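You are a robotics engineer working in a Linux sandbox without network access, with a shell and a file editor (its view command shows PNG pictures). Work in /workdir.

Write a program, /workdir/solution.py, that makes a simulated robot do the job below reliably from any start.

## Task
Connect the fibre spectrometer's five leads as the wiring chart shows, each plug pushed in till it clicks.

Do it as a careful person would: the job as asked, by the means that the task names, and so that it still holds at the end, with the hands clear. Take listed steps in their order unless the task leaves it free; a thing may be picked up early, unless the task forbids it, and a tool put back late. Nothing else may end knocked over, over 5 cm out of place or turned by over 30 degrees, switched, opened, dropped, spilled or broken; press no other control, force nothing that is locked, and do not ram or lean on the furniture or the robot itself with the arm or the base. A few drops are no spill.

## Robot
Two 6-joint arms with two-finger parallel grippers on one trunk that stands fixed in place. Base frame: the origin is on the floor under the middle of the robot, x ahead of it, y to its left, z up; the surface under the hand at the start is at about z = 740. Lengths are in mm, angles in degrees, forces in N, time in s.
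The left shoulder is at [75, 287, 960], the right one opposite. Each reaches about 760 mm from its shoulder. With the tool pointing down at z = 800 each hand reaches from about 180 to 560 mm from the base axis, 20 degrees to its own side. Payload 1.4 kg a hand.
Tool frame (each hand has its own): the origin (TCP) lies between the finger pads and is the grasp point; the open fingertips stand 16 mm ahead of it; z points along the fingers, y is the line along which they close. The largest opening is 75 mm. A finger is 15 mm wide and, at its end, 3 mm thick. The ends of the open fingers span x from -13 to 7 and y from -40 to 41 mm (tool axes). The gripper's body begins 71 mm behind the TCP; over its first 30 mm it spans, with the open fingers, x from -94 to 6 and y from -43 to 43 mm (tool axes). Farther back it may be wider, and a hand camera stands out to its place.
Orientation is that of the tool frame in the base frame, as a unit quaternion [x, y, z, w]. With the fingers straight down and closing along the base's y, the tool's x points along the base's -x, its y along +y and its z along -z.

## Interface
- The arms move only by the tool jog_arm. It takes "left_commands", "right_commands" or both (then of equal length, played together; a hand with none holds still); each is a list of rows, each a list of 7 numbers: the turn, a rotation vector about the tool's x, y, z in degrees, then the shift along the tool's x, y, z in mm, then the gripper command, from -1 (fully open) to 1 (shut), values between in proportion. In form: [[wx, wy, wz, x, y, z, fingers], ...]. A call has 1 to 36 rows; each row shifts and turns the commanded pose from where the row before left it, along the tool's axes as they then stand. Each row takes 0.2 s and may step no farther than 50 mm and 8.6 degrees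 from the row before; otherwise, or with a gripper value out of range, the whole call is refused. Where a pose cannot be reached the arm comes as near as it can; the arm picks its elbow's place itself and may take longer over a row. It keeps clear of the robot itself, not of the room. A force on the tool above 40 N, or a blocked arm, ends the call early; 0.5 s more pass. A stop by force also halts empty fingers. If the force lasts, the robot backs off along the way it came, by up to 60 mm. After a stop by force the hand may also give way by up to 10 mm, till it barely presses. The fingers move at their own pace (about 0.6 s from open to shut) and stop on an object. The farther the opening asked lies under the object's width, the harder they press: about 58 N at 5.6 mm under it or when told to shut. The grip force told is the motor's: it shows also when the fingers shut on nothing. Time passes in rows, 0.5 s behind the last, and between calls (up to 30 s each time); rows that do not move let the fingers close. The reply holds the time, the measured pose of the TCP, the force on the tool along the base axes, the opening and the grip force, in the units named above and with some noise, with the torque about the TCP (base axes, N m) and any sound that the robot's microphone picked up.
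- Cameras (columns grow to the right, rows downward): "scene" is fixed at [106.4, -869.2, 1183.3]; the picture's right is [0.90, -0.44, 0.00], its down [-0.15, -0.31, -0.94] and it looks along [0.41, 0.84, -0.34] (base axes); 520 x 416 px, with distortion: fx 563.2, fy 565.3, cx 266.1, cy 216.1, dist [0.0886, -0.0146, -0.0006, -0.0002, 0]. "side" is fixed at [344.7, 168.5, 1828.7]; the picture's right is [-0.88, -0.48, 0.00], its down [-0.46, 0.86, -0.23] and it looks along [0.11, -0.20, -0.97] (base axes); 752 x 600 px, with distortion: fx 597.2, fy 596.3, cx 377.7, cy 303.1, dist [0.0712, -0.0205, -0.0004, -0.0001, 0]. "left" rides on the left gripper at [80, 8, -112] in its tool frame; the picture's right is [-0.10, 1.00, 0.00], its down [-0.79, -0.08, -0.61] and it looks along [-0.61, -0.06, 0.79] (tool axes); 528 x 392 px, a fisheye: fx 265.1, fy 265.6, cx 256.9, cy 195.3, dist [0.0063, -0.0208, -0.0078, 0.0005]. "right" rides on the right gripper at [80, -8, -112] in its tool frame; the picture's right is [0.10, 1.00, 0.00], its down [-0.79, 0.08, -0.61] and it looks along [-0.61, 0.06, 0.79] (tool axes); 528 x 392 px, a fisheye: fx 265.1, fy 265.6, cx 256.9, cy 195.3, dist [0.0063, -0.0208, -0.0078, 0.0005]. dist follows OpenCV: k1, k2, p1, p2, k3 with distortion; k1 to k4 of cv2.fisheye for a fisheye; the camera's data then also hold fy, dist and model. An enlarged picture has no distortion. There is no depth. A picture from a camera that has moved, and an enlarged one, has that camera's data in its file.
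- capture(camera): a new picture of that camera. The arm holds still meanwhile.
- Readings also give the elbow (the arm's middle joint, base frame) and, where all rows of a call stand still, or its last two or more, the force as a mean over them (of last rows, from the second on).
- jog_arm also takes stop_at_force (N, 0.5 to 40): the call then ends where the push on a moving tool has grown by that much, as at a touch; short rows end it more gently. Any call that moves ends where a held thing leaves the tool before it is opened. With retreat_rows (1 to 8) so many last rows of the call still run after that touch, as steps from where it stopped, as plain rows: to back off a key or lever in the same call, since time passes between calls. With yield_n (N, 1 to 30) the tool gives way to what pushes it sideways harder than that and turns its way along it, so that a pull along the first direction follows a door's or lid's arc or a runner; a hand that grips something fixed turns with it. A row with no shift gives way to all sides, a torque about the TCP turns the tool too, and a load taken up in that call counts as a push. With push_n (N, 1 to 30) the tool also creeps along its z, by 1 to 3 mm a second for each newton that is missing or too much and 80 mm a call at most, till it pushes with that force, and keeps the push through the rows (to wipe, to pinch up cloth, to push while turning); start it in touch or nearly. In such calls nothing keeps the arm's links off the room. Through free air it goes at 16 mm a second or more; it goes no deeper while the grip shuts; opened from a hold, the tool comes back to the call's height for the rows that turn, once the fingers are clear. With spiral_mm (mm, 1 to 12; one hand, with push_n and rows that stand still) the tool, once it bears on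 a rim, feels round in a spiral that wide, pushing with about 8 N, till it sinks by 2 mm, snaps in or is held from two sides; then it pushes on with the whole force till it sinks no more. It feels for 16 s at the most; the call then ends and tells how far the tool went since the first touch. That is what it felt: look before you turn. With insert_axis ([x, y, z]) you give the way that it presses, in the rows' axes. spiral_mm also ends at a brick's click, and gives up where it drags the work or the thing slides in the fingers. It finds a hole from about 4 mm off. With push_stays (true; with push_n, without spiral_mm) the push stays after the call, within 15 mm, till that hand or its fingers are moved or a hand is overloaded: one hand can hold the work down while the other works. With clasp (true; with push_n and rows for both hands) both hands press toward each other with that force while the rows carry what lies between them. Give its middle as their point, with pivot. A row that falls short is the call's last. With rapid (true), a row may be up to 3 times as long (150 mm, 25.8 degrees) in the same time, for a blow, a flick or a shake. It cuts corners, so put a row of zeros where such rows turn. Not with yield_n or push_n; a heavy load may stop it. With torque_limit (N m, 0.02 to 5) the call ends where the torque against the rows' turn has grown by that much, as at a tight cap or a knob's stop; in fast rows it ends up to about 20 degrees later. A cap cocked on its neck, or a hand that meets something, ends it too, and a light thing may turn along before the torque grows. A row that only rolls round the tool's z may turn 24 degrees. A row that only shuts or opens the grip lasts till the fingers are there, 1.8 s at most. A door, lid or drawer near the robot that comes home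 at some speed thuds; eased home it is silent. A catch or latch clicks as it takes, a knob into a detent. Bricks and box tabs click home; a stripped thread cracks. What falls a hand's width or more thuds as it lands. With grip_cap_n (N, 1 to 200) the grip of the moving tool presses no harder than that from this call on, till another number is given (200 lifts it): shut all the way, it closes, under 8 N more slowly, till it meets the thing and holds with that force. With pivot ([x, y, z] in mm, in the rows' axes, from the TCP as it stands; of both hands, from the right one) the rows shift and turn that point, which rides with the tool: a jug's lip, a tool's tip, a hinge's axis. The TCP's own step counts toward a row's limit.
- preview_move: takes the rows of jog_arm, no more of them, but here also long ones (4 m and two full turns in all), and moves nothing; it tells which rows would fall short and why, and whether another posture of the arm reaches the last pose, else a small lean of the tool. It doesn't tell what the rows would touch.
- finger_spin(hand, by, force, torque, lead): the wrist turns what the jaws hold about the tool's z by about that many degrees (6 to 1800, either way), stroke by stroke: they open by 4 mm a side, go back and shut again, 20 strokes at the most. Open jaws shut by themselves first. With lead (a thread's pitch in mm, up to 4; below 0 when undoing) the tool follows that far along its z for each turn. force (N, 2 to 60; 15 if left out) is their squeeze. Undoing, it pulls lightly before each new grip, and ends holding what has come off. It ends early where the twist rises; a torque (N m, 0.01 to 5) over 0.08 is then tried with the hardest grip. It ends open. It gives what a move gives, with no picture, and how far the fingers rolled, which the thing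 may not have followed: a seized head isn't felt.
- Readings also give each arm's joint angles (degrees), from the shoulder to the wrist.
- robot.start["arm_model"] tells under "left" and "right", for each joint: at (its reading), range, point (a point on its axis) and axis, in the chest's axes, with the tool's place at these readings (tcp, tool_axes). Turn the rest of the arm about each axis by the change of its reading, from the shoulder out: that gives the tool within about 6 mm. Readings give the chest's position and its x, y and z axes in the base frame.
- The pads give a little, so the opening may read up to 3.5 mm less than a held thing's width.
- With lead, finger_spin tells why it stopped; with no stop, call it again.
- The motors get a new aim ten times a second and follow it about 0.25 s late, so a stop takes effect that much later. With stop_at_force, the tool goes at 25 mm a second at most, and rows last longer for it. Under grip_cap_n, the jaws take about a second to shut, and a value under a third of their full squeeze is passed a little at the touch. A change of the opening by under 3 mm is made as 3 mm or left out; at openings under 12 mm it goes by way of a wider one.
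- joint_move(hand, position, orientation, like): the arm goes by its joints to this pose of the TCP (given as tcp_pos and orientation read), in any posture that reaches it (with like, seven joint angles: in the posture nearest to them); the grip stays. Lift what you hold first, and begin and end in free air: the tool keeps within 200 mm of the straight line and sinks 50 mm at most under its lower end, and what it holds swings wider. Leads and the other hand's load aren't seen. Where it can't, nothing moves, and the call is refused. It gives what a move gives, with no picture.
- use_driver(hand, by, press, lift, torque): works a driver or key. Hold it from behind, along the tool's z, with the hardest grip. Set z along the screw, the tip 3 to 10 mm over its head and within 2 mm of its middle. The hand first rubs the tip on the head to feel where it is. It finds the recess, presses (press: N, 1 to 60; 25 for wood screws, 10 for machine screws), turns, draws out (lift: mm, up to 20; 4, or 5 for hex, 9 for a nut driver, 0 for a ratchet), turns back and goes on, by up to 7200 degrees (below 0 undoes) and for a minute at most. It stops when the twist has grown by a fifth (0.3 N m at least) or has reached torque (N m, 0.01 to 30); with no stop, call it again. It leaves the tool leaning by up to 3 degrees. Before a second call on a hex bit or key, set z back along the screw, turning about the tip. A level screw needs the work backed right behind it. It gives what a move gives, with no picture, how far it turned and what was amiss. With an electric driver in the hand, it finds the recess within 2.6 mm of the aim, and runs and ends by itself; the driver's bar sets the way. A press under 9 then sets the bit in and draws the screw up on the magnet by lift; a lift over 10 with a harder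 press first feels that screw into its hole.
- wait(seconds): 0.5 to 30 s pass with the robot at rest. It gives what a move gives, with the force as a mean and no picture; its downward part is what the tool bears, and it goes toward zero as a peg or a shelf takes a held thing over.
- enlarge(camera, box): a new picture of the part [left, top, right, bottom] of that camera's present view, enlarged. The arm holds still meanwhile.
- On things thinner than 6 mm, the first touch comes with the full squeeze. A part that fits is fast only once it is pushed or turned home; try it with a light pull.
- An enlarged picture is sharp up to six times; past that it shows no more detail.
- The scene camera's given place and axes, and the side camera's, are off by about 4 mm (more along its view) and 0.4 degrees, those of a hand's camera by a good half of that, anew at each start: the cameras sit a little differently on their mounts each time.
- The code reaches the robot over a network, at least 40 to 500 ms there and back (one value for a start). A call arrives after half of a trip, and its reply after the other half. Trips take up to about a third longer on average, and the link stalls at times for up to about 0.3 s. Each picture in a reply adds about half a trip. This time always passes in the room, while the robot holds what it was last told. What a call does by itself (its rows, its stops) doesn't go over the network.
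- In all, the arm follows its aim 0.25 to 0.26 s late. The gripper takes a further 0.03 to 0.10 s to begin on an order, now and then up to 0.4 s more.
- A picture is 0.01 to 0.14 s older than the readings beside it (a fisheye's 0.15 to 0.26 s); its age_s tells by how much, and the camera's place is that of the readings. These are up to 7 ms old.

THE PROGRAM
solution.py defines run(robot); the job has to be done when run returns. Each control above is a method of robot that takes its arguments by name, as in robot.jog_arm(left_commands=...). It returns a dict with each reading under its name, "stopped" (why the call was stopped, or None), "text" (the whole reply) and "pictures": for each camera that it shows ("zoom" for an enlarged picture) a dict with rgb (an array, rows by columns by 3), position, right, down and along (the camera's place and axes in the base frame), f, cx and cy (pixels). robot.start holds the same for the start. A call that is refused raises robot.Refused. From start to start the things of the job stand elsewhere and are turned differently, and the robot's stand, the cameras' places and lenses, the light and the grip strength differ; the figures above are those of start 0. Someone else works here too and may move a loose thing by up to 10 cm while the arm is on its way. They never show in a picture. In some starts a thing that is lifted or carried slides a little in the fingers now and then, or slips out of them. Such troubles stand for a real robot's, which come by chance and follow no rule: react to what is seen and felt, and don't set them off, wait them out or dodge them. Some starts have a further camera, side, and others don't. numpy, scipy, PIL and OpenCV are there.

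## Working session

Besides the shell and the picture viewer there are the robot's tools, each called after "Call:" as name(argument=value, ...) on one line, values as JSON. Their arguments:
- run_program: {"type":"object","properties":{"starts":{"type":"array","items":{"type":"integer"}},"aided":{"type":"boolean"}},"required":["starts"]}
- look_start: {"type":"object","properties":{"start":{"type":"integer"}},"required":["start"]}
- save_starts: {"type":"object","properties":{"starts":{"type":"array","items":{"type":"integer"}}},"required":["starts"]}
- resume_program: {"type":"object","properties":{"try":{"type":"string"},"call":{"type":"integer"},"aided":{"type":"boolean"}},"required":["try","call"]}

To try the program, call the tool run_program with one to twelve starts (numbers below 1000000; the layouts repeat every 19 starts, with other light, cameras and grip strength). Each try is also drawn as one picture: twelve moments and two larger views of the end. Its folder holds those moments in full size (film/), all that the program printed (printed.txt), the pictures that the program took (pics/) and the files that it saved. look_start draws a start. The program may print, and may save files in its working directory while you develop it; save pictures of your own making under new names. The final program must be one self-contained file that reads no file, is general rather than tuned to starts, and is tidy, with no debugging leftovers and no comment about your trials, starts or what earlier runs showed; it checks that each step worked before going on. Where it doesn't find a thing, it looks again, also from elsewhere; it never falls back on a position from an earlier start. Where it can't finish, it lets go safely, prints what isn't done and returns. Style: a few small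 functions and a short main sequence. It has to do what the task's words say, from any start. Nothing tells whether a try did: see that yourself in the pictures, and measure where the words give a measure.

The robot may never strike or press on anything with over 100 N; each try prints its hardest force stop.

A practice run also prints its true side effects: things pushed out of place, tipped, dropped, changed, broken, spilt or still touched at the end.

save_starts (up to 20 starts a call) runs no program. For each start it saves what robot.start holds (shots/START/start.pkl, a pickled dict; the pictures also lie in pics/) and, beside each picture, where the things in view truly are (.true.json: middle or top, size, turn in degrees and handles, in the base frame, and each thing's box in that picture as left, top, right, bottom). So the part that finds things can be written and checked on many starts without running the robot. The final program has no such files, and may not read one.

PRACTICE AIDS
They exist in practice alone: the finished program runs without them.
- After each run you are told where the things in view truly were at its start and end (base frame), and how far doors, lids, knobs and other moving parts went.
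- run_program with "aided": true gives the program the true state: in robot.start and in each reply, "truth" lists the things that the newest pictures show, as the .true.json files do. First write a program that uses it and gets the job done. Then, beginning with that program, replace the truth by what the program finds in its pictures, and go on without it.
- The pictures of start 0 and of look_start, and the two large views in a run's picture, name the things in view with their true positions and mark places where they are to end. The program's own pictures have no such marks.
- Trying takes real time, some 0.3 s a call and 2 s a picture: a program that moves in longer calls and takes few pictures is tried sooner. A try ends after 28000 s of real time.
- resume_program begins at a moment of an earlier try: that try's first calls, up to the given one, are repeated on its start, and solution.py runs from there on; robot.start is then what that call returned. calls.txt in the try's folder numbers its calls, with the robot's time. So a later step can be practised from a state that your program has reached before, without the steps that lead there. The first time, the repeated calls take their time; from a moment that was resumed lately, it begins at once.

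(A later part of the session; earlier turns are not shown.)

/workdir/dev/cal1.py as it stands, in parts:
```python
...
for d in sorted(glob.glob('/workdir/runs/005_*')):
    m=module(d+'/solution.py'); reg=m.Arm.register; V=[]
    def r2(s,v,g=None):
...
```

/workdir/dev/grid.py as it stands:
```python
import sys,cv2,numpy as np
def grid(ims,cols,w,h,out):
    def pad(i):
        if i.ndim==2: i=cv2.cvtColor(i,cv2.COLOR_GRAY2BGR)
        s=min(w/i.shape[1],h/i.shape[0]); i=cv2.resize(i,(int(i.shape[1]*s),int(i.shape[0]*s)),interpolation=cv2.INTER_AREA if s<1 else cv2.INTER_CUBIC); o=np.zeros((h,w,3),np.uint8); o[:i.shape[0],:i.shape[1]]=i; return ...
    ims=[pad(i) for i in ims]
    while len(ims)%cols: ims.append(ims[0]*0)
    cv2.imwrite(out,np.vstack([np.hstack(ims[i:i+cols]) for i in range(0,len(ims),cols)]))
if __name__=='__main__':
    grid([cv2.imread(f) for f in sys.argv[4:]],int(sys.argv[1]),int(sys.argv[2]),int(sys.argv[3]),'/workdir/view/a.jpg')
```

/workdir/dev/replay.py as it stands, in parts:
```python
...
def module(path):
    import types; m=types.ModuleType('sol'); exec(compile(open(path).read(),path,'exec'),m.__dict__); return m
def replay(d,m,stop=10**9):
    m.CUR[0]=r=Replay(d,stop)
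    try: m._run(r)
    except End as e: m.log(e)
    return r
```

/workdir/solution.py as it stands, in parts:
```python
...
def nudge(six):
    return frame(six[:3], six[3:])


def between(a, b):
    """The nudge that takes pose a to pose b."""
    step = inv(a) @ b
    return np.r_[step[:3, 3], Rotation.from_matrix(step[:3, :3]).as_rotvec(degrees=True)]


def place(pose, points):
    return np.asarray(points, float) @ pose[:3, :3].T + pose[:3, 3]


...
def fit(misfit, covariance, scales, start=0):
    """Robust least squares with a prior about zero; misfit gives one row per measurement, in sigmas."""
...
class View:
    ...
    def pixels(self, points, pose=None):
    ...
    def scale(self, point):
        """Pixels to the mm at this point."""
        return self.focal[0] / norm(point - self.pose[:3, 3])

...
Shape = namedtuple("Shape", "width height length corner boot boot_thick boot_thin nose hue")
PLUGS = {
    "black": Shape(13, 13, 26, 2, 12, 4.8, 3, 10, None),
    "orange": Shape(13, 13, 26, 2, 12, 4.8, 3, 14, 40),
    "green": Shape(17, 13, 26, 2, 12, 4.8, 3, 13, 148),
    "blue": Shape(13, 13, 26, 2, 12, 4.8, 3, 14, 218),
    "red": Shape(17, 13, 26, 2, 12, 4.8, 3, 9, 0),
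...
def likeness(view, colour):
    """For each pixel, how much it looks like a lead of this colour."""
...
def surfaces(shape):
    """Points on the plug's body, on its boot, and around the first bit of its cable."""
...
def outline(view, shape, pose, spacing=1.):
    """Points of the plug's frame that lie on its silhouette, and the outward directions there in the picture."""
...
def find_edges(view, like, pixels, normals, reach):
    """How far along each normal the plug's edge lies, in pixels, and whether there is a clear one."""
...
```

```bash
cd /workdir && sed 's/  */ /g' runs/007_start8/log.txt
```

```text
[25 28s] tip 0.91 0.05 -2.22
[25 28s] tip 0.97 0.61 -1.83
[25 28s] left base [-512. -236.59 -740. ] [ 0.09 0.78 -0.04 0.37 0.32 6.1 21.97 8.19 -0.48 0.03 -0.99 -0.37 -0.07 0.05 0.04 -0.05 0. -0.03] [2.28 0.38 0.07] [1.12 1.03 0.86] 66
[28 31s] black 36 [-0.03 0.34 0.38 0.01 -0.06 -0.26] [-37.34 179.21 5.58 0.5 -4.88 -38.7 ] 0.78
[31 34s] black 7 [-0.23 0.27 0.18 0.06 0.01 -0.1 ] [-38.26 179.7 5.49 -0.91 1.64 -36.95] 0.87
[34 40s] black 16 [-0.39 0.29 0.94 0. 0.1 -0.01] [-37.4 177.28 4.24 -2.56 -1.46 -36.1 ] 0.74
[37 42s] black 16 [ 0.02 -0.75 -0.99 0.09 0.08 0.02] [-36.02 177.12 5.3 -1.66 -2.86 -35.56] 0.75
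[40 45s] black 36 [ 0.12 -0.09 -0.91 0.05 0.09 -0.04] [-40.62 179.64 7.38 2.86 -3.19 -38.97] 0.71
[43 48s] orange 33 [ 0.32 1.11 1.52 -0.04 -0.1 -0.14] [-97.84 -30.54 4.98 -0.36 -0.35 13.59] 0.89
[46 51s] orange 15 [ 0.44 1.5 0.73 0.18 -0.18 -0.23] [-99.69 -29.94 6.16 2.05 -0.82 12.64] 0.85
[49 57s] orange 25 [-0.14 0.45 0.68 -0.01 0.21 0.11] [-98.55 -31.52 5.24 -8.53 -1.19 13.85] 0.88
[52 59s] orange 30 [-0.15 0.04 -0.12 0.2 0.07 0.17] [-98.2 -31.38 6.02 3.09 -0.54 15. ] 0.9
[55 62s] orange 44 [ 1.16 0.43 -0.22 -0.07 -0.05 -0.11] [-96.89 -30.24 5.54 0.69 -4.52 15.28] 0.82
[58 65s] green 27 [ 0.52 1.35 1.73 0.17 0.29 -0.13] [ -53.23 -129.27 6.01 -1.34 -0.66 4.7 ] 0.84
[61 68s] green 27 [-1.19 0.23 0.13 -0.12 0.03 -0.13] [ -53.32 -129.15 5.99 -11.61 -6.59 -0.37] 0.82
[64 74s] green 22 [-0.57 0.26 0.65 0.11 0.21 0.16] [ -53.14 -130.05 5.73 7.91 -1.03 5.68] 0.84
[67 76s] green 24 [ 0.26 -0.35 -1.07 0.15 -0.2 0.11] [ -53.04 -129.77 6.04 1.58 -1.6 6.53] 0.85
[70 79s] green 30 [ 0.53 0.46 0.57 0.1 0.22 -0.04] [ -51.14 -129.28 5.36 0.43 -4.17 5.81] 0.86
[95 110s] tip 0.95 1.83 1.77
[95 110s] tip 0.79 3.25 1.33
[97 112s] tip 0.96 1.88 1.67
[97 112s] tip 0.91 3.19 1.2
[97 112s] right base [-512. -256.8 -740. ] [-0.07 1.03 -1.17 4.77 1.25 -0.43 26.46 19.26 -6.88 0.15 -0.63 0.89 -0.03 -0.01 0.01 0.03 0.01 0.01] [ 0.04 2.36 -2.89] [1.1 1.03 0.87] 101
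[100 115s] blue 33 [ 0.91 0.39 0.03 -0.01 -0.17 0.01] [ -58.19 -287.17 6.52 -0.36 1.52 2.27] 0.79
[103 119s] blue 15 [-2.13 0.89 0.2 0.16 -0.03 -0.36] [ -58.16 -287.45 5.93 7.2 -1.06 1.81] 0.84
[106 124s] blue 31 [0.12 0.86 0.16 0.41 0.15 0.23] [ -56.99 -289.15 5.36 -6.42 -0.97 3.8 ] 0.86
[109 129s] blue 33 [-0.46 1.07 1.08 0.35 -0.33 -0.26] [ -56.27 -286.14 5.39 -1.39 -2.02 -0.09] 0.86
[112 132s] blue 43 [ 0.19 0.22 0.18 0.05 -0.26 0.09] [ -55.97 -287.07 5.59 -0.29 -2.26 2.01] 0.84
[115 136s] red 33 [ 0.55 0.92 0.32 0.19 0.1 -0.09] [ -84.4 -558.27 5.61 -0.39 -0.38 14.97] 0.81
[118 139s] red 9 [-0.64 2.67 1.04 0.49 -0.13 -0.28] [ -85.34 -556.92 4.82 -0.97 -1.63 13.39] 0.88
[121 144s] red 9 [-0.84 -0.21 -0.58 0.27 0.15 0.16] [ -83.7 -559.95 5.11 6.64 -0.64 16.26] 0.85
[124 150s] red 19 [-0.26 1.39 1.8 0.44 -0.07 -0.27] [ -85.29 -558.08 6.49 -1.81 -4.32 9.91] 0.79
[127 152s] red 39 [-0.71 0.42 -0.44 0. 0.03 0.21] [ -83.14 -558.13 5.96 0.66 -3.09 16.02] 0.9
[128 155s] real 165.45 cpu 12.19
```

```bash
cd /workdir/dev && cat > cal2.py <<'E'
from replay import *
from grid import grid
from scipy.optimize import least_squares
import copy
d='/workdir/runs/007_start8'
m=module(d+'/solution.py'); pob=m.plug_on_bench; D={}
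def p2(v,c,*a,**k):
    r=pob(v,c,*a,**k); D.setdefault(c,[]).append((v,r[0])); return r
m.plug_on_bench=p2; replay(d,m)
globals().update({k:v for k,v in m.__dict__.items() if not k.startswith('__')})
ims=[]
for c,obs in D.items():
    sh=PLUGS[c]; x0=np.mean([between(np.eye(4),p) for v,p in obs],0); x0[3:5]=0; P0=nudge(x0)
    x=np.zeros(13+6*len(obs)); likes=[likeness(v,c) for v,p in obs]; V0=[v.pose.copy() for v,p in obs]
    S=lambda x:Shape(*(np.array(sh[:7])+x[:7]),*sh[7:])
    pose=lambda x,i:P0@nudge(x[7:13])@nudge(x[13+6*i:19+6*i])
    for reach in (2.5,2,1.5,1,.7,.5):
        E=[]
        for i,(v,p) in enumerate(obs):
            pts,n=outline(v,S(x),pose(x,i),.4); px=v.pixels(place(pose(x,i),pts)); dist,ok=find_edges(v,likes[i],px,n,reach*v.scale(P0[:3,3]))
            E.append((px+dist[:,None]*n)[ok])
        def f(x):
            out=[]
            for i,(v,p) in enumerate(obs):
                H=[cv2.convexHull(v.pixels(place(pose(x,i),q)).astype(np.float32)) for q in surfaces(S(x))[:2]]
                out+=[max(cv2.pointPolygonTest(h,e.tolist(),True) for h in H) for e in E[i]]
            return np.array(out)[:,None]/1.5
        x,_=fit(f,np.diag(np.r_[[2]*7,3,3,3,2,2,3,[.3,.3,.3,.2,.2,.2]*len(obs)])**2,(reach*2,reach),x)
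    print(c,np.array(S(x)[:7]),between(np.eye(4),P0@nudge(x[7:13])),np.median(abs(f(x)))*1.5,x[13:].reshape(-1,6).std(0))
    for i in (0,1,3):
        v=obs[i][0]; im=np.clip(v.rgb*1.5,0,255).astype(np.uint8)[...,::-1].copy()
        pts,n=outline(v,S(x),pose(x,i),.6)
        for q in v.pixels(place(pose(x,i),pts)): cv2.circle(im,(int(q[0]*16),int(q[1]*16)),16,(0,255,255),-1,cv2.LINE_AA,4)
        for k in (5,10,15):
            q=v.pixels(place(pose(x,i),(k,0,0))); cv2.circle(im,(int(q[0]),int(q[1])),2,(255,0,255),-1)
        ims.append(im)
grid(ims[0::3]+ims[1::3],5,380,380,'/workdir/view/a.jpg')
E
time python3 cal2.py
```

```text
black [12.72 13.74 27.86  2.5  11.95  4.42  2.67] [-38.45 179.21   6.29   0.48   0.83 -37.07] 0.44409199994460724 [0.19 0.24 0.15 0.09 0.08 0.08]
orange [13.03 13.06 27.96  2.63 11.95  4.5   2.67] [-99.31 -30.39   6.76  -0.31   0.07  13.41] 0.1800275412465624 [0.31 0.15 0.13 0.02 0.07 0.08]
green [16.87 13.12 28.01  2.58 11.95  4.55  2.67] [ -53.46 -129.33    6.34   -0.23    0.11    4.45] 0.2652331022126875 [0.23 0.13 0.08 0.05 0.09 0.1 ]
blue [12.91 13.08 27.88  2.58 12.03  4.52  2.67] [ -57.9  -287.65    6.72   -0.32    0.26    2.59] 0.23295874993848764 [0.3  0.45 0.18 0.02 0.13 0.2 ]
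red [16.86 13.07 27.84  2.59 11.94  4.48  2.65] [ -85.61 -558.61    6.99    0.09    0.18   14.64] 0.17112959409062845 [0.61 0.19 0.17 0.02 0.06 0.12]
real	0m20.596s
user	0m20.450s
sys	0m0.268s
```

View /workdir/view/a.jpg

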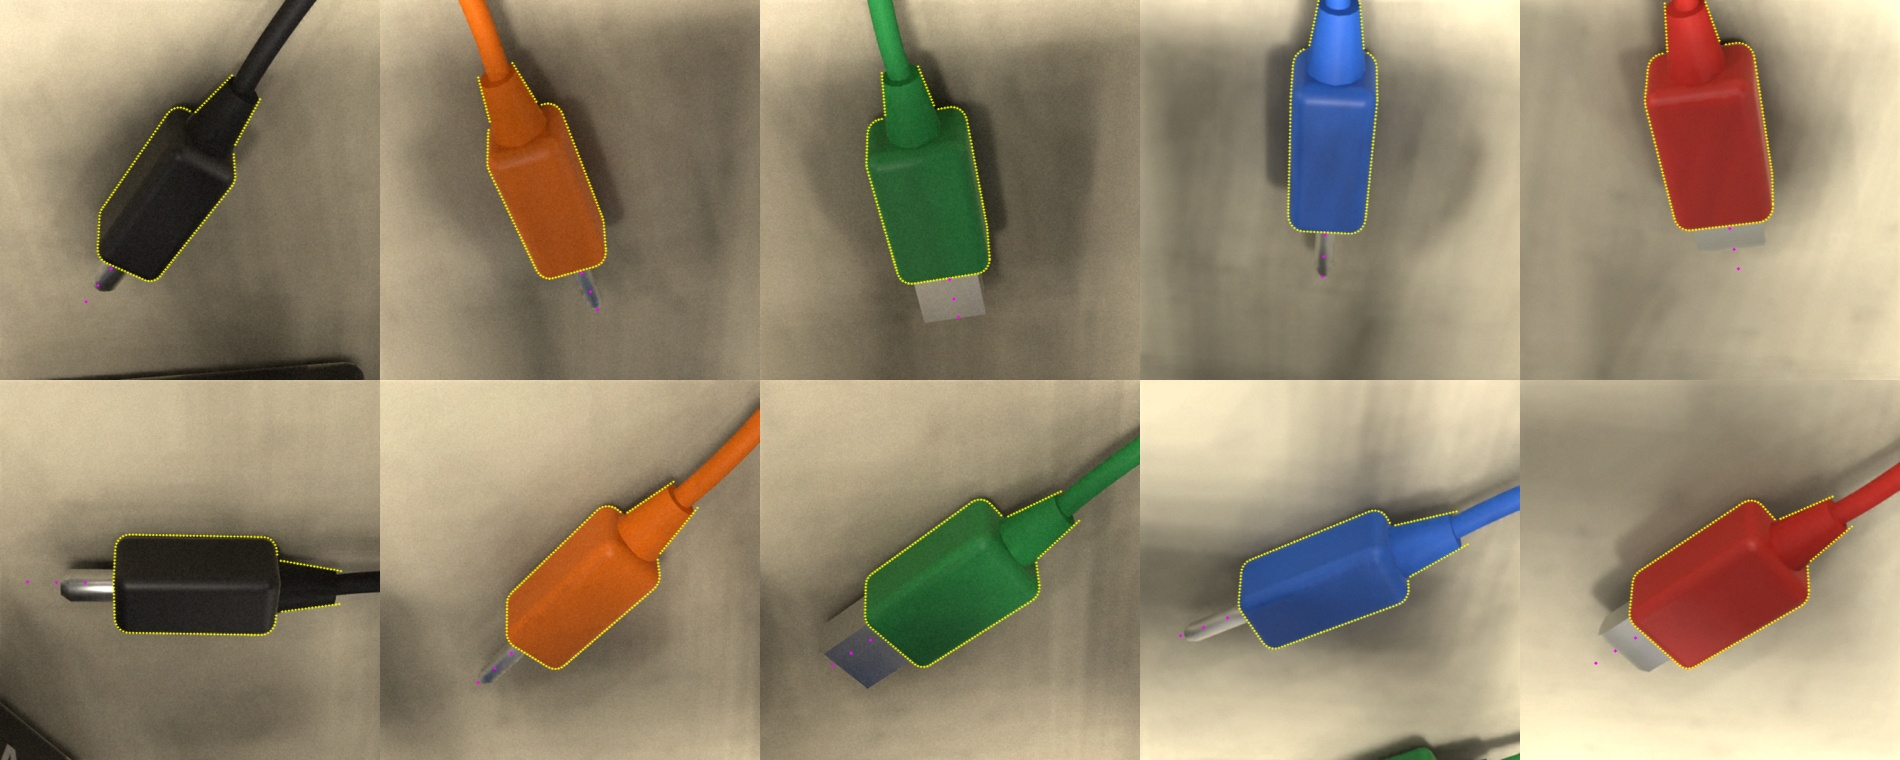

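```bash
cd /workdir && ls . src dev runs && cat src/10_core.py
```

```text
.:
dev
pics
runs
shots
solution.py
src
start0
view

dev:
ba.pkl
ba.py
base.py
build.py
cal1.py
cal2.py
cam.py
col.py
errfit.py
grid.py
grip.py
hooks.py
lib.py
m2.py
mont.py
mosaic.py
ortho.py
rec.py
replay.py
rough.py
tips.py
tr.py
x_shape.py
x_survey.py

runs:
002_start0
003_start0
004_start0
005_start0
005_start10
005_start15
005_start3
006_start8
007_start8

src:
10_core.py
20_row.py
30_plug.py
40_arm.py
50_survey.py
"""Connects the fibre spectrometer's five leads as the wiring chart shows.

The units are screwed down in one row, so their fronts serve as the reference for everything. The row frame has
its origin on the bench under the LIGHT socket, x into the units, y to the left and z up. Each hand camera finds
its own pose in that frame, and with it the error of its arm's readings. Lengths are in mm, angles in degrees.
"""
from collections import namedtuple
from functools import cache
from itertools import product

import cv2
import numpy as np
from numpy.linalg import inv, norm
from scipy import ndimage
from scipy.spatial.transform import Rotation

Unit = namedtuple("Unit", "left right height colour")
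Socket = namedtuple("Socket", "name y")

UNITS = [Unit(222, 126, 75, (50, 50, 48)), Unit(83, -83, 100, (50, 70, 115)), Unit(-123, -231, 85, (135, 135, 130)),
         Unit(-272, -438, 80, (68, 70, 72)), Unit(-480, -588, 75, (108, 110, 112))]
CHART = {
    "black": [Socket("power unit OUT", 160), Socket("light source POWER", 55)],
    "orange": [Socket("light source LIGHT", 0), Socket("sample sphere IN", -150)],
    "green": [Socket("light source SHUTTER", -55), Socket("spectrometer SYNC", -299.2)],
    "blue": [Socket("sample sphere OUT", -205), Socket("spectrometer FIBRE", -355)],
    "red": [Socket("spectrometer DATA", -410), Socket("mini computer DATA", -520)],
}
HOLES = {"black": (6.8, 6.8, 3.4), "orange": (4.8, 4.8, 2.4), "green": (13.5, 9.5, 0), "blue": (4.8, 4.8, 2.4),
         "red": (13.5, 6, 0)}
SOCKET_Z = 40
BENCH_Z = 740


class Failed(Exception):
    """A step did not work."""


# ---------------------------------------------------------------- geometry

def frame(shift=(0, 0, 0), turn=(0, 0, 0)):
    """The pose with this origin and rotation vector."""
    pose = np.eye(4)
    pose[:3, :3] = cv2.Rodrigues(np.radians(np.array(turn, float)))[0]
    pose[:3, 3] = shift
    return pose


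def from_axes(origin, axes):
    return frame(origin, Rotation.from_matrix(np.transpose(axes)).as_rotvec(degrees=True))


def nudge(six):
    return frame(six[:3], six[3:])


def between(a, b):
    """The nudge that takes pose a to pose b."""
    step = inv(a) @ b
    return np.r_[step[:3, 3], Rotation.from_matrix(step[:3, :3]).as_rotvec(degrees=True)]


def place(pose, points):
    return np.asarray(points, float) @ pose[:3, :3].T + pose[:3, 3]


def tool_pose(point, lean, yaw=0):
    """The tool at this point, its fingers leaning forward from straight down."""
    return frame(point, (0, 0, yaw)) @ frame(turn=(0, 180 - lean, 0))


def jacobian(function, x):
    base = function(x)
    return np.stack([(function(x + step) - base) * 100 for step in np.eye(len(x)) / 100], -1)


def fit(misfit, covariance, scales, start=0):
    """Robust least squares with a prior about zero; misfit gives one row per measurement, in sigmas."""
    x, prior = np.zeros(len(covariance)) + start, inv(covariance)
    for scale in scales:
        error, slope = misfit(x), jacobian(misfit, x)
        weight = 1 / (1 + (error ** 2).sum(1) / scale ** 2)
        information = prior + np.einsum("n,nki,nkj->ij", weight, slope, slope)
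        x = x - np.linalg.solve(information, prior @ x + np.einsum("n,nki,nk->i", weight, slope, error))
    return x, inv(information)


def lattice(centre, right, down, width, height, pitch):
    """Points that cover a rectangle like the pixels of a picture."""
    across, along = (np.arange(-round(size / 2 / pitch), round(size / 2 / pitch) + 1) * pitch
                     for size in (width, height))
    return np.add(centre, across[None, :, None] * right + along[:, None, None] * down)


def lookup(image, pixels):
    return cv2.remap(image, pixels.astype(np.float32), None, cv2.INTER_LINEAR, borderMode=cv2.BORDER_REPLICATE)


def peak_offset(before, at, after):
    return (before - after) / (2 * np.minimum(before - 2 * at + after, -1e-9))


def best_match(image, pattern):
    """How well a pattern matches, and where: in pixels to the right of and below the middle of the image."""
    match = cv2.matchTemplate(image, pattern, cv2.TM_CCOEFF_NORMED)
    _, best, _, (column, row) = cv2.minMaxLoc(match)
    if not (0 < row < match.shape[0] - 1 and 0 < column < match.shape[1] - 1):
        return 0, 0, 0
    return (best, column + peak_offset(*match[row, column - 1:column + 2]) - match.shape[1] // 2,
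            row + peak_offset(*match[row - 1:row + 2, column]) - match.shape[0] // 2)


class View:
    """A hand camera's picture, with the pose of the camera and the arm's readings at the time."""

    def __init__(self, picture, tool=None, angles=None, white=1):
        self.rgb = picture["rgb"].astype(np.float32)
        self.tool, self.angles, self.white = tool, angles, white
        self.focal = np.array([picture["f"], picture.get("fy", picture["f"])])
        self.fisheye = picture["dist"] if picture.get("model") == "fisheye" else None
        self.centre = np.array([picture["cx"], picture["cy"]]) - (0 if self.fisheye is None else 0.5)
        self.pose = from_axes(picture["position"], [picture[axis] for axis in ("right", "down", "along")])

    def pixels(self, points, pose=None):
        local = place(inv(self.pose if pose is None else pose), points)
        if self.fisheye is None:
            return local[..., :2] / np.maximum(local[..., 2:], 1) * self.focal + self.centre
        radius = norm(local[..., :2], axis=-1, keepdims=True) + 1e-9
        angle = np.minimum(np.arctan2(radius, local[..., 2:]), 1.4)
        bent = angle + sum(k * angle ** (2 * i + 3) for i, k in enumerate(self.fisheye))
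        return local[..., :2] / radius * bent * self.focal + self.centre

    def scale(self, point):
        """Pixels to the mm at this point."""
        return self.focal[0] / norm(point - self.pose[:3, 3])

    def shows(self, points):
        pixels = self.pixels(points)
        inside = ((pixels > 1) & (pixels < np.subtract(self.rgb.shape[1::-1], 2))).all(-1)
        return inside & (norm((pixels - self.centre) / self.focal, axis=-1) < (9 if self.fisheye is None else 0.88))

    def sample(self, points):
        return lookup(self.rgb, self.pixels(points))
```

```bash
cd /workdir && cat src/20_row.py src/30_plug.py
```

```text
# ---------------------------------------------------------------- finding the row of units

Mark = namedtuple("Mark", "centre down grey blur")
RIGHT, DOWN, NEARER = np.array([[0., -1, 0], [0, 0, -1], [-1, 0, 0]])
MARK_PITCH = 0.3


def rounded(y, z, width, height, radius, pitch):
    """How much of each pixel a rounded rectangle covers."""
    a, b = abs(y) - width / 2 + radius, abs(z) - height / 2 + radius
    distance = np.hypot(np.maximum(a, 0), np.maximum(b, 0)) + np.minimum(np.maximum(a, b), 0) - radius
    return np.clip(0.5 - distance / pitch, 0, 1)[..., None]


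def draw_fronts(points, pitch):
    """The colours of the units' fronts, without their lettering."""
    y, z = points[..., 1], points[..., 2] - SOCKET_Z
    image = np.full(points.shape, 90.)
    for unit in UNITS:
        image[(y < unit.left) & (y > unit.right)] = unit.colour
    for colour, sockets in CHART.items():
        for socket, (shape, grey) in product(sockets, [((24.2, 22.2, 3.2), 40), ((23.2, 21.2, 2.8), 135),
                                                       (HOLES[colour], 45)]):
            image += (grey - image) * rounded(y - socket.y, z, *shape, pitch)
    return image.astype(np.float32)


def known_marks():
    """Each socket's plate, and the arrow above it on the unit's top."""
    marks = []
    for socket in sum(CHART.values(), []):
        unit = next(unit for unit in UNITS if unit.right < socket.y < unit.left)
        centre = np.array([0, socket.y, SOCKET_Z])
        plate = draw_fronts(lattice(centre, RIGHT, DOWN, 29, 27, MARK_PITCH), MARK_PITCH)
        x, y, _ = np.moveaxis(lattice((9.5, 0, 0), RIGHT, NEARER, 18, 11, MARK_PITCH), -1, 0)
        arrow = ((x < 12.3) & (abs(y) < (x - 5) * 0.69)).astype(np.float32)
        marks += [Mark(centre, DOWN, plate.mean(-1), 0),
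                  Mark(np.array([9.5, socket.y, unit.height]), NEARER, arrow if unit.colour[0] < 90 else -arrow, 0)]
    return marks


def pixel_size(view, centre, down):
    """How many mm of a face one pixel covers, across and downward."""
    pixels = view.pixels([centre, centre + RIGHT, centre + down])
    return 1 / (norm(pixels[1:] - pixels[0], axis=1) + 1e-6)


def find_mark(view, mark, reach):
    """The pixel at which a mark shows, within reach mm of where it is expected, and how sure that is; or None."""
    size = pixel_size(view, mark.centre, mark.down)
    height, width = (np.array(mark.grey.shape) - 1) * MARK_PITCH
    corners = [mark.centre + a * width * RIGHT + b * height * mark.down for a, b in product((-.5, .5), repeat=2)]
    facing = (view.pose[:3, 3] - mark.centre) @ np.cross(mark.down, RIGHT) > 0
    if not facing or size.max() > height / 6 or not view.shows(corners).all():
        return None
    seen = view.sample(lattice(mark.centre, RIGHT, mark.down, width + 2 * reach, height + 2 * reach, MARK_PITCH))
    blur = 0.8 * np.sqrt(np.maximum(size ** 2 - mark.blur ** 2, 0.01)) / MARK_PITCH
    best, across, along = best_match(seen.mean(-1), cv2.GaussianBlur(mark.grey, (0, 0), blur[0], sigmaY=blur[1]))
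    if best < 0.8:
        return None
    pixel = view.pixels(mark.centre + (across * RIGHT + along * mark.down) * MARK_PITCH)
    return pixel, 0.15 + 0.08 / size.min() + 2 * (1 - best)


def learn_lettering(view, marks):
    """Adds patches of the lettering in a registered view to the marks; they stay in sight when plugs hide plates."""
    for unit, z in product(UNITS, (16, 62)):
        for y in np.arange(unit.right + 13, unit.left - 12, 11):
            centre = np.array([0., y, z])
            points = lattice(centre, RIGHT, DOWN, 16, 13, MARK_PITCH)
            if view.shows(points).all() and all(norm(mark.centre - centre) > 1 for mark in marks):
                grey = view.sample(points).mean(-1)
                borders = np.r_[grey[:3], grey[-3:]]
                if grey.std() > max(0.12 * grey.mean(), 3 * borders.std()):
                    marks.append(Mark(centre, DOWN, grey, pixel_size(view, centre, DOWN)))


def locate(view, marks, covariance, hint=None):
    """Corrects the view's pose by the marks in it. Gives the nudge, its covariance and how many marks agree."""
    guess, step, spread, agreeing = view.pose, np.zeros(6), covariance, 0
    centres = np.array([mark.centre for mark in marks])
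    slope = jacobian(lambda six: place(guess @ nudge(six) @ inv(guess), centres), step)
    if hint is not None:
        view.pose = hint
    for _ in range(3):
        reach = np.clip(3 * np.sqrt(np.einsum("nki,ij,nkj->n", slope, spread, slope)), 2, 16)
        found = [(mark.centre, *hit) for mark, far in zip(marks, reach) if (hit := find_mark(view, mark, far))]
        if len(found) < 2:
            break
        points, pixels, sigmas = map(np.array, zip(*found))

        def misfit(six):
            return (view.pixels(points, guess @ nudge(six)) - pixels) / sigmas[:, None]
        step, spread = fit(misfit, covariance, (30, 10, 5, 2.5, 2.5))
        agreeing = int((norm(misfit(step), axis=1) < 3).sum())
        view.pose = guess @ nudge(step)
        view.found = (points, pixels, sigmas, misfit(step))  # DEV
    return step, spread, agreeing


def search_unit(view, unit):
    """Likely poses of the camera in the row frame, the best first, from a view whose pose is in the base frame."""
    middle = np.array([0, (unit.left + unit.right) / 2, SOCKET_Z])

    def detail(image):
        return cv2.GaussianBlur(image, (0, 0), 1) - 0.7 * cv2.GaussianBlur(image, (0, 0), 8)
    pattern = detail(draw_fronts(lattice(middle, RIGHT, DOWN, 150, 36, 2), 2))
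    guesses = []
    for x, roll in product(range(380, 660, 12), (-5, 0, 5)):
        rolled = frame((x, view.pose[1, 3], BENCH_Z + SOCKET_Z), (roll, 0, 0))
        seen = view.sample(place(rolled, lattice((0, 0, 0), RIGHT, DOWN, 640, 180, 2)))
        best, across, along = best_match(detail(seen), pattern)
        guesses.append((best, inv(rolled @ frame(2 * (across * RIGHT + along * DOWN) - middle)) @ view.pose))
    return [pose for _, pose in sorted(guesses, key=lambda guess: -guess[0])[:4]]


# ---------------------------------------------------------------- finding plugs

# A plug's frame has its origin in the middle of the body's front face, with x along the metal nose.
Shape = namedtuple("Shape", "width height length corner boot boot_thick boot_thin nose hue")
PLUGS = {
    "black": Shape(13, 13, 26, 2, 12, 4.8, 3, 10, None),
    "orange": Shape(13, 13, 26, 2, 12, 4.8, 3, 14, 40),
    "green": Shape(17, 13, 26, 2, 12, 4.8, 3, 13, 148),
    "blue": Shape(13, 13, 26, 2, 12, 4.8, 3, 14, 218),
    "red": Shape(17, 13, 26, 2, 12, 4.8, 3, 9, 0),
}


def likeness(view, colour):
    """For each pixel, how much it looks like a lead of this colour."""
    red, green, blue = cv2.split(np.log(cv2.GaussianBlur(view.rgb, (0, 0), 0.7) / view.white + 6))
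    chroma = red - (green + blue) / 2 + 0.866j * (green - blue)
    if PLUGS[colour].hue is None:
        return (5.6 - np.maximum(np.maximum(red, green), blue)) * np.clip(2.2 - 4 * abs(chroma), 0, 1)
    off = abs(np.angle(chroma * np.exp(-1j * np.radians(PLUGS[colour].hue)), deg=True))
    return (abs(chroma) * np.clip((24 if PLUGS[colour].hue < 90 else 38) / 10 - off / 10, 0, 1)).astype(np.float32)


@cache
def surfaces(shape):
    """Points on the plug's body, on its boot, and around the first bit of its cable."""
    turn, rise = np.meshgrid(np.radians(np.arange(0, 91, 15)), np.radians(np.arange(0, 91, 15)))
    octant = np.stack([np.cos(turn) * np.cos(rise), np.sin(turn) * np.cos(rise), np.sin(rise)], -1).reshape(-1, 3)
    corner = np.array([shape.length, shape.width, shape.height]) / 2 + shape.corner * (octant - 1)
    body = np.concatenate([corner * signs for signs in product((-1, 1), repeat=3)]) - (shape.length / 2, 0, 0)
    around = np.radians(np.arange(0, 360, 10))

    def ring(back, radius):
        return np.stack([np.full(36, -shape.length - back), radius * np.cos(around), radius * np.sin(around)], -1)
    return (body, np.r_[ring(0, shape.boot_thick), ring(shape.boot, shape.boot_thin)],
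            np.r_[ring(shape.boot, 2.6), ring(shape.boot + 25, 5)])


def outline(view, shape, pose, spacing=1.):
    """Points of the plug's frame that lie on its silhouette, and the outward directions there in the picture."""
    parts = surfaces(shape)
    pixels = [view.pixels(place(pose, part)).astype(np.float32) for part in parts]
    hulls = [cv2.convexHull(part, returnPoints=False).ravel() for part in pixels]
    points, normals, scale = [], [], view.scale(pose[:3, 3])
    for i in (0, 1):
        ring = np.r_[hulls[i], hulls[i][0]]
        sides = np.diff(pixels[i][ring], axis=0)
        run = np.r_[0, np.cumsum(norm(sides, axis=1))]
        for at in np.interp(np.arange(0, run[-1] - 1e-3, spacing * scale), run, np.arange(len(run))):
            k, part = int(at), at % 1
            pixel = (pixels[i][ring[k]] + part * sides[k]).tolist()
            if all(cv2.pointPolygonTest(pixels[j][hulls[j]], pixel, True) < -0.4 * scale for j in (1 - i, 2)):
                points.append(parts[i][ring[k]] * (1 - part) + parts[i][ring[k + 1]] * part)
                normals.append(np.array([sides[k][1], -sides[k][0]]) / norm(sides[k]))
    return np.array(points), np.array(normals)


def search_plug(view, like, shape, poses, shifts):
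    """The best of these poses, each tried with all these shifts: how much of its outline shows, and the pose."""
    results = []
    for pose in poses:
        points, normals = outline(view, shape, pose, 1.5)
        pixels = view.pixels(place(pose, points) + shifts[:, None])
        normals = normals * max(1.3 * view.scale(pose[:3, 3]), 1.8)
        scores = np.clip((lookup(like, pixels - normals) - lookup(like, pixels + normals)) / 0.45, -1, 1).mean(1)
        results.append((scores.max(), frame(shifts[scores.argmax()]) @ pose))
    return max(results, key=lambda result: result[0])


def find_edges(view, like, pixels, normals, reach):
    """How far along each normal the plug's edge lies, in pixels, and whether there is a clear one."""
    steps = np.arange(-int(reach) - 3, int(reach) + 4)
    lines = pixels[:, None] + steps[None, :, None] * normals[:, None]
    beside = normals[:, None, ::-1] * (1, -1)
    colours, kind = (np.mean([lookup(image, lines + k * beside) for k in range(-2, 3)], 0) for image in (view.rgb, like))
    change = norm(ndimage.gaussian_filter1d(colours, 1, axis=1, order=1), axis=-1)
    drop = np.clip(kind[:, :-6] - kind[:, 6:], 0, 0.6)
    before, at, after = change[:, 2:-4], change[:, 3:-3], change[:, 4:-2]
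    merit = np.sqrt(at) * drop * (at >= before) * (at > after) * (drop > 0.1) * (at > 1.5)
    best = np.arange(len(pixels)), merit.argmax(1)
    return steps[3:-3][best[1]] + peak_offset(before[best], at[best], after[best]), merit[best] > 0


def refine_plug(view, like, shape, pose, expected, doubt):
    """Fits the plug's outline to the picture. Gives its pose, and the share of the outline that agrees."""
    share = 0
    for reach in (1.6, 0.8, 0.5):
        points, normals = outline(view, shape, pose, 0.7)
        pixels, scale = view.pixels(place(pose, points)), view.scale(pose[:3, 3])
        distance, clear = find_edges(view, like, pixels, normals, max(reach * scale, 2))
        if clear.sum() < 10:
            return pose, 0
        edges, sigma, start = pixels + distance[:, None] * normals, 0.5 + 0.04 * scale, between(expected, pose)

        def misfit(six):
            off = (view.pixels(place(expected @ nudge(six), points)) - edges) * normals
            return off[clear].sum(1, keepdims=True) / sigma
        six, _ = fit(misfit, np.diag(np.square(doubt)), (4 * reach, 1.5, 1.5), start)
        pose, share = expected @ nudge(six), (abs(misfit(six)) < 2).sum() / len(points)
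    dbg('plug', view, shape, pose, edges[clear], normals[clear], misfit(six), share)  # DEV
    return pose, share


def spread_over(first, second, reach, pitch):
    return lattice((0, 0, 0), first, second, 2 * reach, 2 * reach, pitch).reshape(-1, 3)


def plug_on_bench(view, colour, near, reach=12, turns=range(-24, 25, 8)):
    """The pose of the plug that lies near this pose, and the share of its outline that agrees."""
    like, shape, results = likeness(view, colour), PLUGS[colour], []
    middle, yaw = place(near, (-shape.length / 2, 0, 0)), heading(near)
    for roll, height in {0: shape.height, 90 * (shape.width > shape.height + 1): shape.width}.items():
        poses = [frame((*middle[:2], height / 2), (0, 0, yaw + turn)) @ frame((shape.length / 2, 0, 0), (roll, 0, 0))
                 for turn in turns]
        _, pose = search_plug(view, like, shape, poses, spread_over(NEARER, RIGHT, reach, 1.2))
        results.append(refine_plug(view, like, shape, pose, pose, (5, 5, 0.5, 3, 2, 10)))
    return max(results, key=lambda result: result[1])


def heading(pose):
    return np.degrees(np.arctan2(pose[1, 0], pose[0, 0]))
```

```bash
cd /workdir && cat src/40_arm.py src/50_survey.py
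```

```text
# ---------------------------------------------------------------- the arms

FINGERTIP = np.array([5., 0, 16])  # midway between the tips' lower corners, in the tool frame


class Arm:
    """One arm: moves it in the row frame and keeps an estimate of how its readings are off.

    The estimate has six joint offsets, six numbers for the base in the row frame, and six for the play that is
    left over at the hand, which is forgotten as the hand moves on.
    """
    JOINTS = [0, 1, 3, 4, 5, 6]
    DOUBT = np.diag([1.5, 1.5, 1.5, 3, 3, 3, 40, 40, 8, 0.7, 1, 3, 1, 1, 1, 0.25, 0.25, 0.25]) ** 2

    def __init__(self, robot, side, marks):
        self.robot, self.side, self.marks = robot, side, marks
        self.sign = 1 if side == "left" else -1
        self.reply = robot.start
        model = robot.start["arm_model"][side]
        self.chest = frame(robot.start["chest position"])
        self.axes, self.points, self.zero, self.limits = (np.array(model[key])[self.JOINTS]
                                                          for key in ("axis", "point", "at", "range"))
        self.tool = from_axes(model["tcp"], model["tool_axes"])
        self.command, self.fingers = self.reading(), -1.
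        self.lens = View(robot.start["pictures"][side])
        self.mount = inv(self.reading()) @ self.lens.pose
        self.white = np.ones(3, np.float32)
        self.seat = np.eye(4)
        self.base = np.eye(4)
        self.errors = np.zeros(18)
        self.covariance = self.DOUBT

    def read(self, name):
        return np.array(self.reply[f"{self.side}_{name}"])

    def reading(self):
        return frame(self.read("tcp_pos"), Rotation.from_quat(self.read("orientation")).as_rotvec(degrees=True))

    def angles(self):
        return self.read("joint angles")[self.JOINTS]

    def forward(self, angles):
        pose = self.chest
        for axis, point, angle in zip(self.axes, self.points, angles - self.zero):
            turn = frame(point, axis * angle)
            turn[:3, 3] -= turn[:3, :3] @ point
            pose = pose @ turn
        return pose @ self.tool

    def inverse(self, pose):
        """The joint angles that come nearest to a pose in the base frame."""
        angles = np.array([10., 25, 110, 10, 90, 0])
        for _ in range(25):
            def miss(trial):
                return between(pose, self.forward(trial)) * [1, 1, 1, 4, 4, 4]
            slope = jacobian(miss, angles)
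            step = np.linalg.solve(slope.T @ slope + 0.02 * np.eye(6), slope.T @ miss(angles))
            angles = np.clip(angles - step * min(1, 25 / (norm(step) + 1e-9)), *self.limits.T)
            if norm(step) < 0.05:
                break
        return angles

    def correction(self, angles, errors):
        """What takes a read pose to the true one in the row frame, apart from the play."""
        return self.base @ nudge(errors[6:12]) @ self.forward(angles + errors[:6]) @ inv(self.forward(angles))

    def pose(self):
        """The true pose of the tool."""
        return self.correction(self.angles(), self.errors) @ self.reading() @ nudge(self.errors[12:]) @ self.seat

    def reading_for(self, pose):
        """What the readings will be when the tool truly is at this pose."""
        pose = pose @ inv(nudge(self.errors[12:]) @ self.seat)
        reading = inv(self.correction(self.angles(), self.errors)) @ pose
        return inv(self.correction(self.inverse(reading), self.errors)) @ pose

    def send(self, *poses, pace=30, rest=0, **options):
        """Takes the commanded pose through these poses of the base frame, pace mm a row."""
        rows, before = [], self.reading()
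        for pose in poses:
            whole = between(self.command, pose)
            for left in range(int(max(norm(whole[:3]) / pace, norm(whole[3:]) / 6)) + 1, 0, -1):
                step = between(self.command, pose) / left
                rows.append([*step[3:].tolist(), *step[:3].tolist(), self.fingers])
                self.command = self.command @ nudge(step)
        rows += [[0] * 6 + [self.fingers]] * rest
        for first in range(0, len(rows), 36):
            self.reply = self.robot.jog_arm(**{f"{self.side}_commands": rows[first:first + 36]}, **options)
            if self.reply["stopped"]:
                self.command = self.reading()
                break
        self.forget(0.97 * np.exp(-norm(between(before, self.reading()) * [1, 1, 1, 3, 3, 3]) / 150))

    def forget(self, kept):
        fade = np.r_[np.ones(12), np.full(6, kept)]
        self.errors, self.covariance = self.errors * fade, self.covariance * np.outer(fade, fade)
        self.covariance[12:, 12:] += (1 - kept ** 2) * self.DOUBT[12:, 12:]

    def move(self, *poses, **options):
        self.send(*map(self.reading_for, poses), **options)

    def picture(self, point=None, half=0):
        """A new view: the whole picture, or an enlargement of half pixels around a point of the tool frame."""
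        if point is None:
            picture = self.robot.capture(camera=self.side)["pictures"][self.side]
        else:
            size = np.array(self.lens.rgb.shape[1::-1])
            middle = np.clip(self.lens.pixels(place(self.seat, point), self.mount), half, size - half)
            box = [int(edge) for edge in (*(middle - half), *(middle + half))]
            picture = self.robot.enlarge(camera=self.side, box=box)["pictures"]["zoom"]
        view = View(picture, self.reading(), self.angles(), self.white)
        view.pose = inv(self.seat) @ self.mount
        return view

    def look(self, point=None, half=0):
        """A new view, registered in the row frame; an enlarged one is centred on a point of that frame."""
        view = self.picture(None if point is None else place(inv(self.pose()), point), half)
        self.register(view)
        return view

    def register(self, view, guess=None):
        """Gives a view its true pose, and learns the arm's errors from it. Tells how many marks were seen."""
        def camera(errors):
            return self.correction(view.angles, errors) @ view.tool @ nudge(errors[12:]) @ self.mount
        view.pose = expected = camera(self.errors)
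        slope = jacobian(lambda errors: between(expected, camera(errors)), self.errors)
        prior = slope @ self.covariance @ slope.T
        step, spread, agreeing = locate(view, self.marks, prior, guess)
        view.step, view.spread, view.agreeing = step, spread, agreeing  # DEV
        if agreeing >= 3:
            gain = self.covariance @ slope.T @ inv(prior)
            self.covariance = self.covariance - gain @ (prior - spread) @ gain.T
            for _ in range(3):
                self.errors = self.errors + gain @ (step - between(expected, camera(self.errors)))
        view.pose = camera(self.errors)
        return agreeing

    def find_row(self, unit, y):
        """Looks for a unit from y, and from beside that if need be, to get the first fix on the row."""
        for aside, x in ((0, 370), (80, 330), (-80, 400), (160, 350), (-160, 350)):
            self.send(tool_pose((x, y + aside, BENCH_Z + 210), 38), rest=2)
            view = self.picture()
            view.pose = read = view.tool @ self.mount
            for guess in search_unit(view, unit):
                self.base = frame((*-inv(guess @ inv(read))[:2, 3], -BENCH_Z))
                kept = self.errors, self.covariance
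                if self.register(view, guess) >= 4:
                    return
                self.errors, self.covariance = kept
        raise Failed("the units were not found")

    def relearn(self, views):
        """Works the errors out afresh from these views, starting from the present estimate."""
        self.covariance = self.DOUBT
        for view in views:
            self.forget(0)
            self.register(view)

    def find_fingertips(self):
        """Measures how the open fingers sit before the camera. Tells whether both tips were seen."""
        view, tips = self.picture(FINGERTIP, 85), []
        sight = FINGERTIP - view.pose[:3, 3]
        right, down = np.array([0., 1, 0]), np.array([-sight[2], 0, sight[0]]) / norm(sight)
        for sign in (-1, 1):
            tip = FINGERTIP + right * sign * self.read("finger_gap") / 2
            out, low, _ = np.moveaxis(lattice((0, 0, 0), sign * np.eye(3)[0], np.eye(3)[1], 12, 12, 0.15), -1, 0)
            finger = (low > -0.25) & (out > -0.17 * low) & (out < 2.7 + 0.8 * low)
            best, across, along = best_match(view.sample(lattice(tip, right, down, 26, 26, 0.15)).mean(-1),
                                             cv2.GaussianBlur(-finger.astype(np.float32), (0, 0), 1))
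            log('tip', best, across * .15, along * .15)  # DEV
            if best < 0.85:
                return False
            tips.append(tip + 0.15 * (across * right + along * down) - view.pose[:3, 3])
        middle = view.pose[:3, 3] + np.mean(tips, 0) * self.read("finger_gap") / norm(tips[1] - tips[0])
        self.seat = self.seat @ frame(middle - FINGERTIP)
        return True


def park(arm):
    arm.send(tool_pose((300, arm.sign * 480, BENCH_Z + 230), 25))


def calibrate(arm, unit, y):
    """Finds the row, learns the arm's errors and the lettering on this side, and measures the fingers' place."""
    arm.find_row(unit, y)
    middle, views, lettered = (unit.left + unit.right) / 2, [], []
    for x, out, z, lean, yaw in ((-45, -60, 170, 25, 0), (-45, 130, 170, 25, 10), (-95, 170, 110, 42, 0),
                                 (-95, 45, 110, 42, 0), (-95, -45, 110, 42, 0), (-95, -175, 110, 42, 0),
                                 (-160, -60, 70, 40, 25), (-160, 90, 70, 40, -25)):
        arm.move(tool_pose((x, middle + arm.sign * out, z), lean, arm.sign * yaw), rest=2)
        views.append(arm.look())
        if lean > 40:
            lettered.append(arm.look((0, middle + arm.sign * out, SOCKET_Z), 75))
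    arm.relearn(lettered + views)
    for view in lettered:
        if locate(view, arm.marks[:20], Arm.DOUBT[12:, 12:] / 4)[2] >= 2:
            learn_lettering(view, arm.marks)
    for out in (300, 200, 100, 0, -100):
        arm.move(tool_pose((-190, middle + arm.sign * out, 190), 0), rest=2)
        if arm.find_fingertips():
            break
    else:
        raise Failed(f"the {arm.side} fingertips were not seen")
    bench = np.concatenate([view.sample(lattice((-30, view.pose[1, 3], 0), RIGHT, NEARER, 200, 40, 4)) for view in views])
    white = np.median(bench, (0, 1))
    arm.white = white / white.mean()
```

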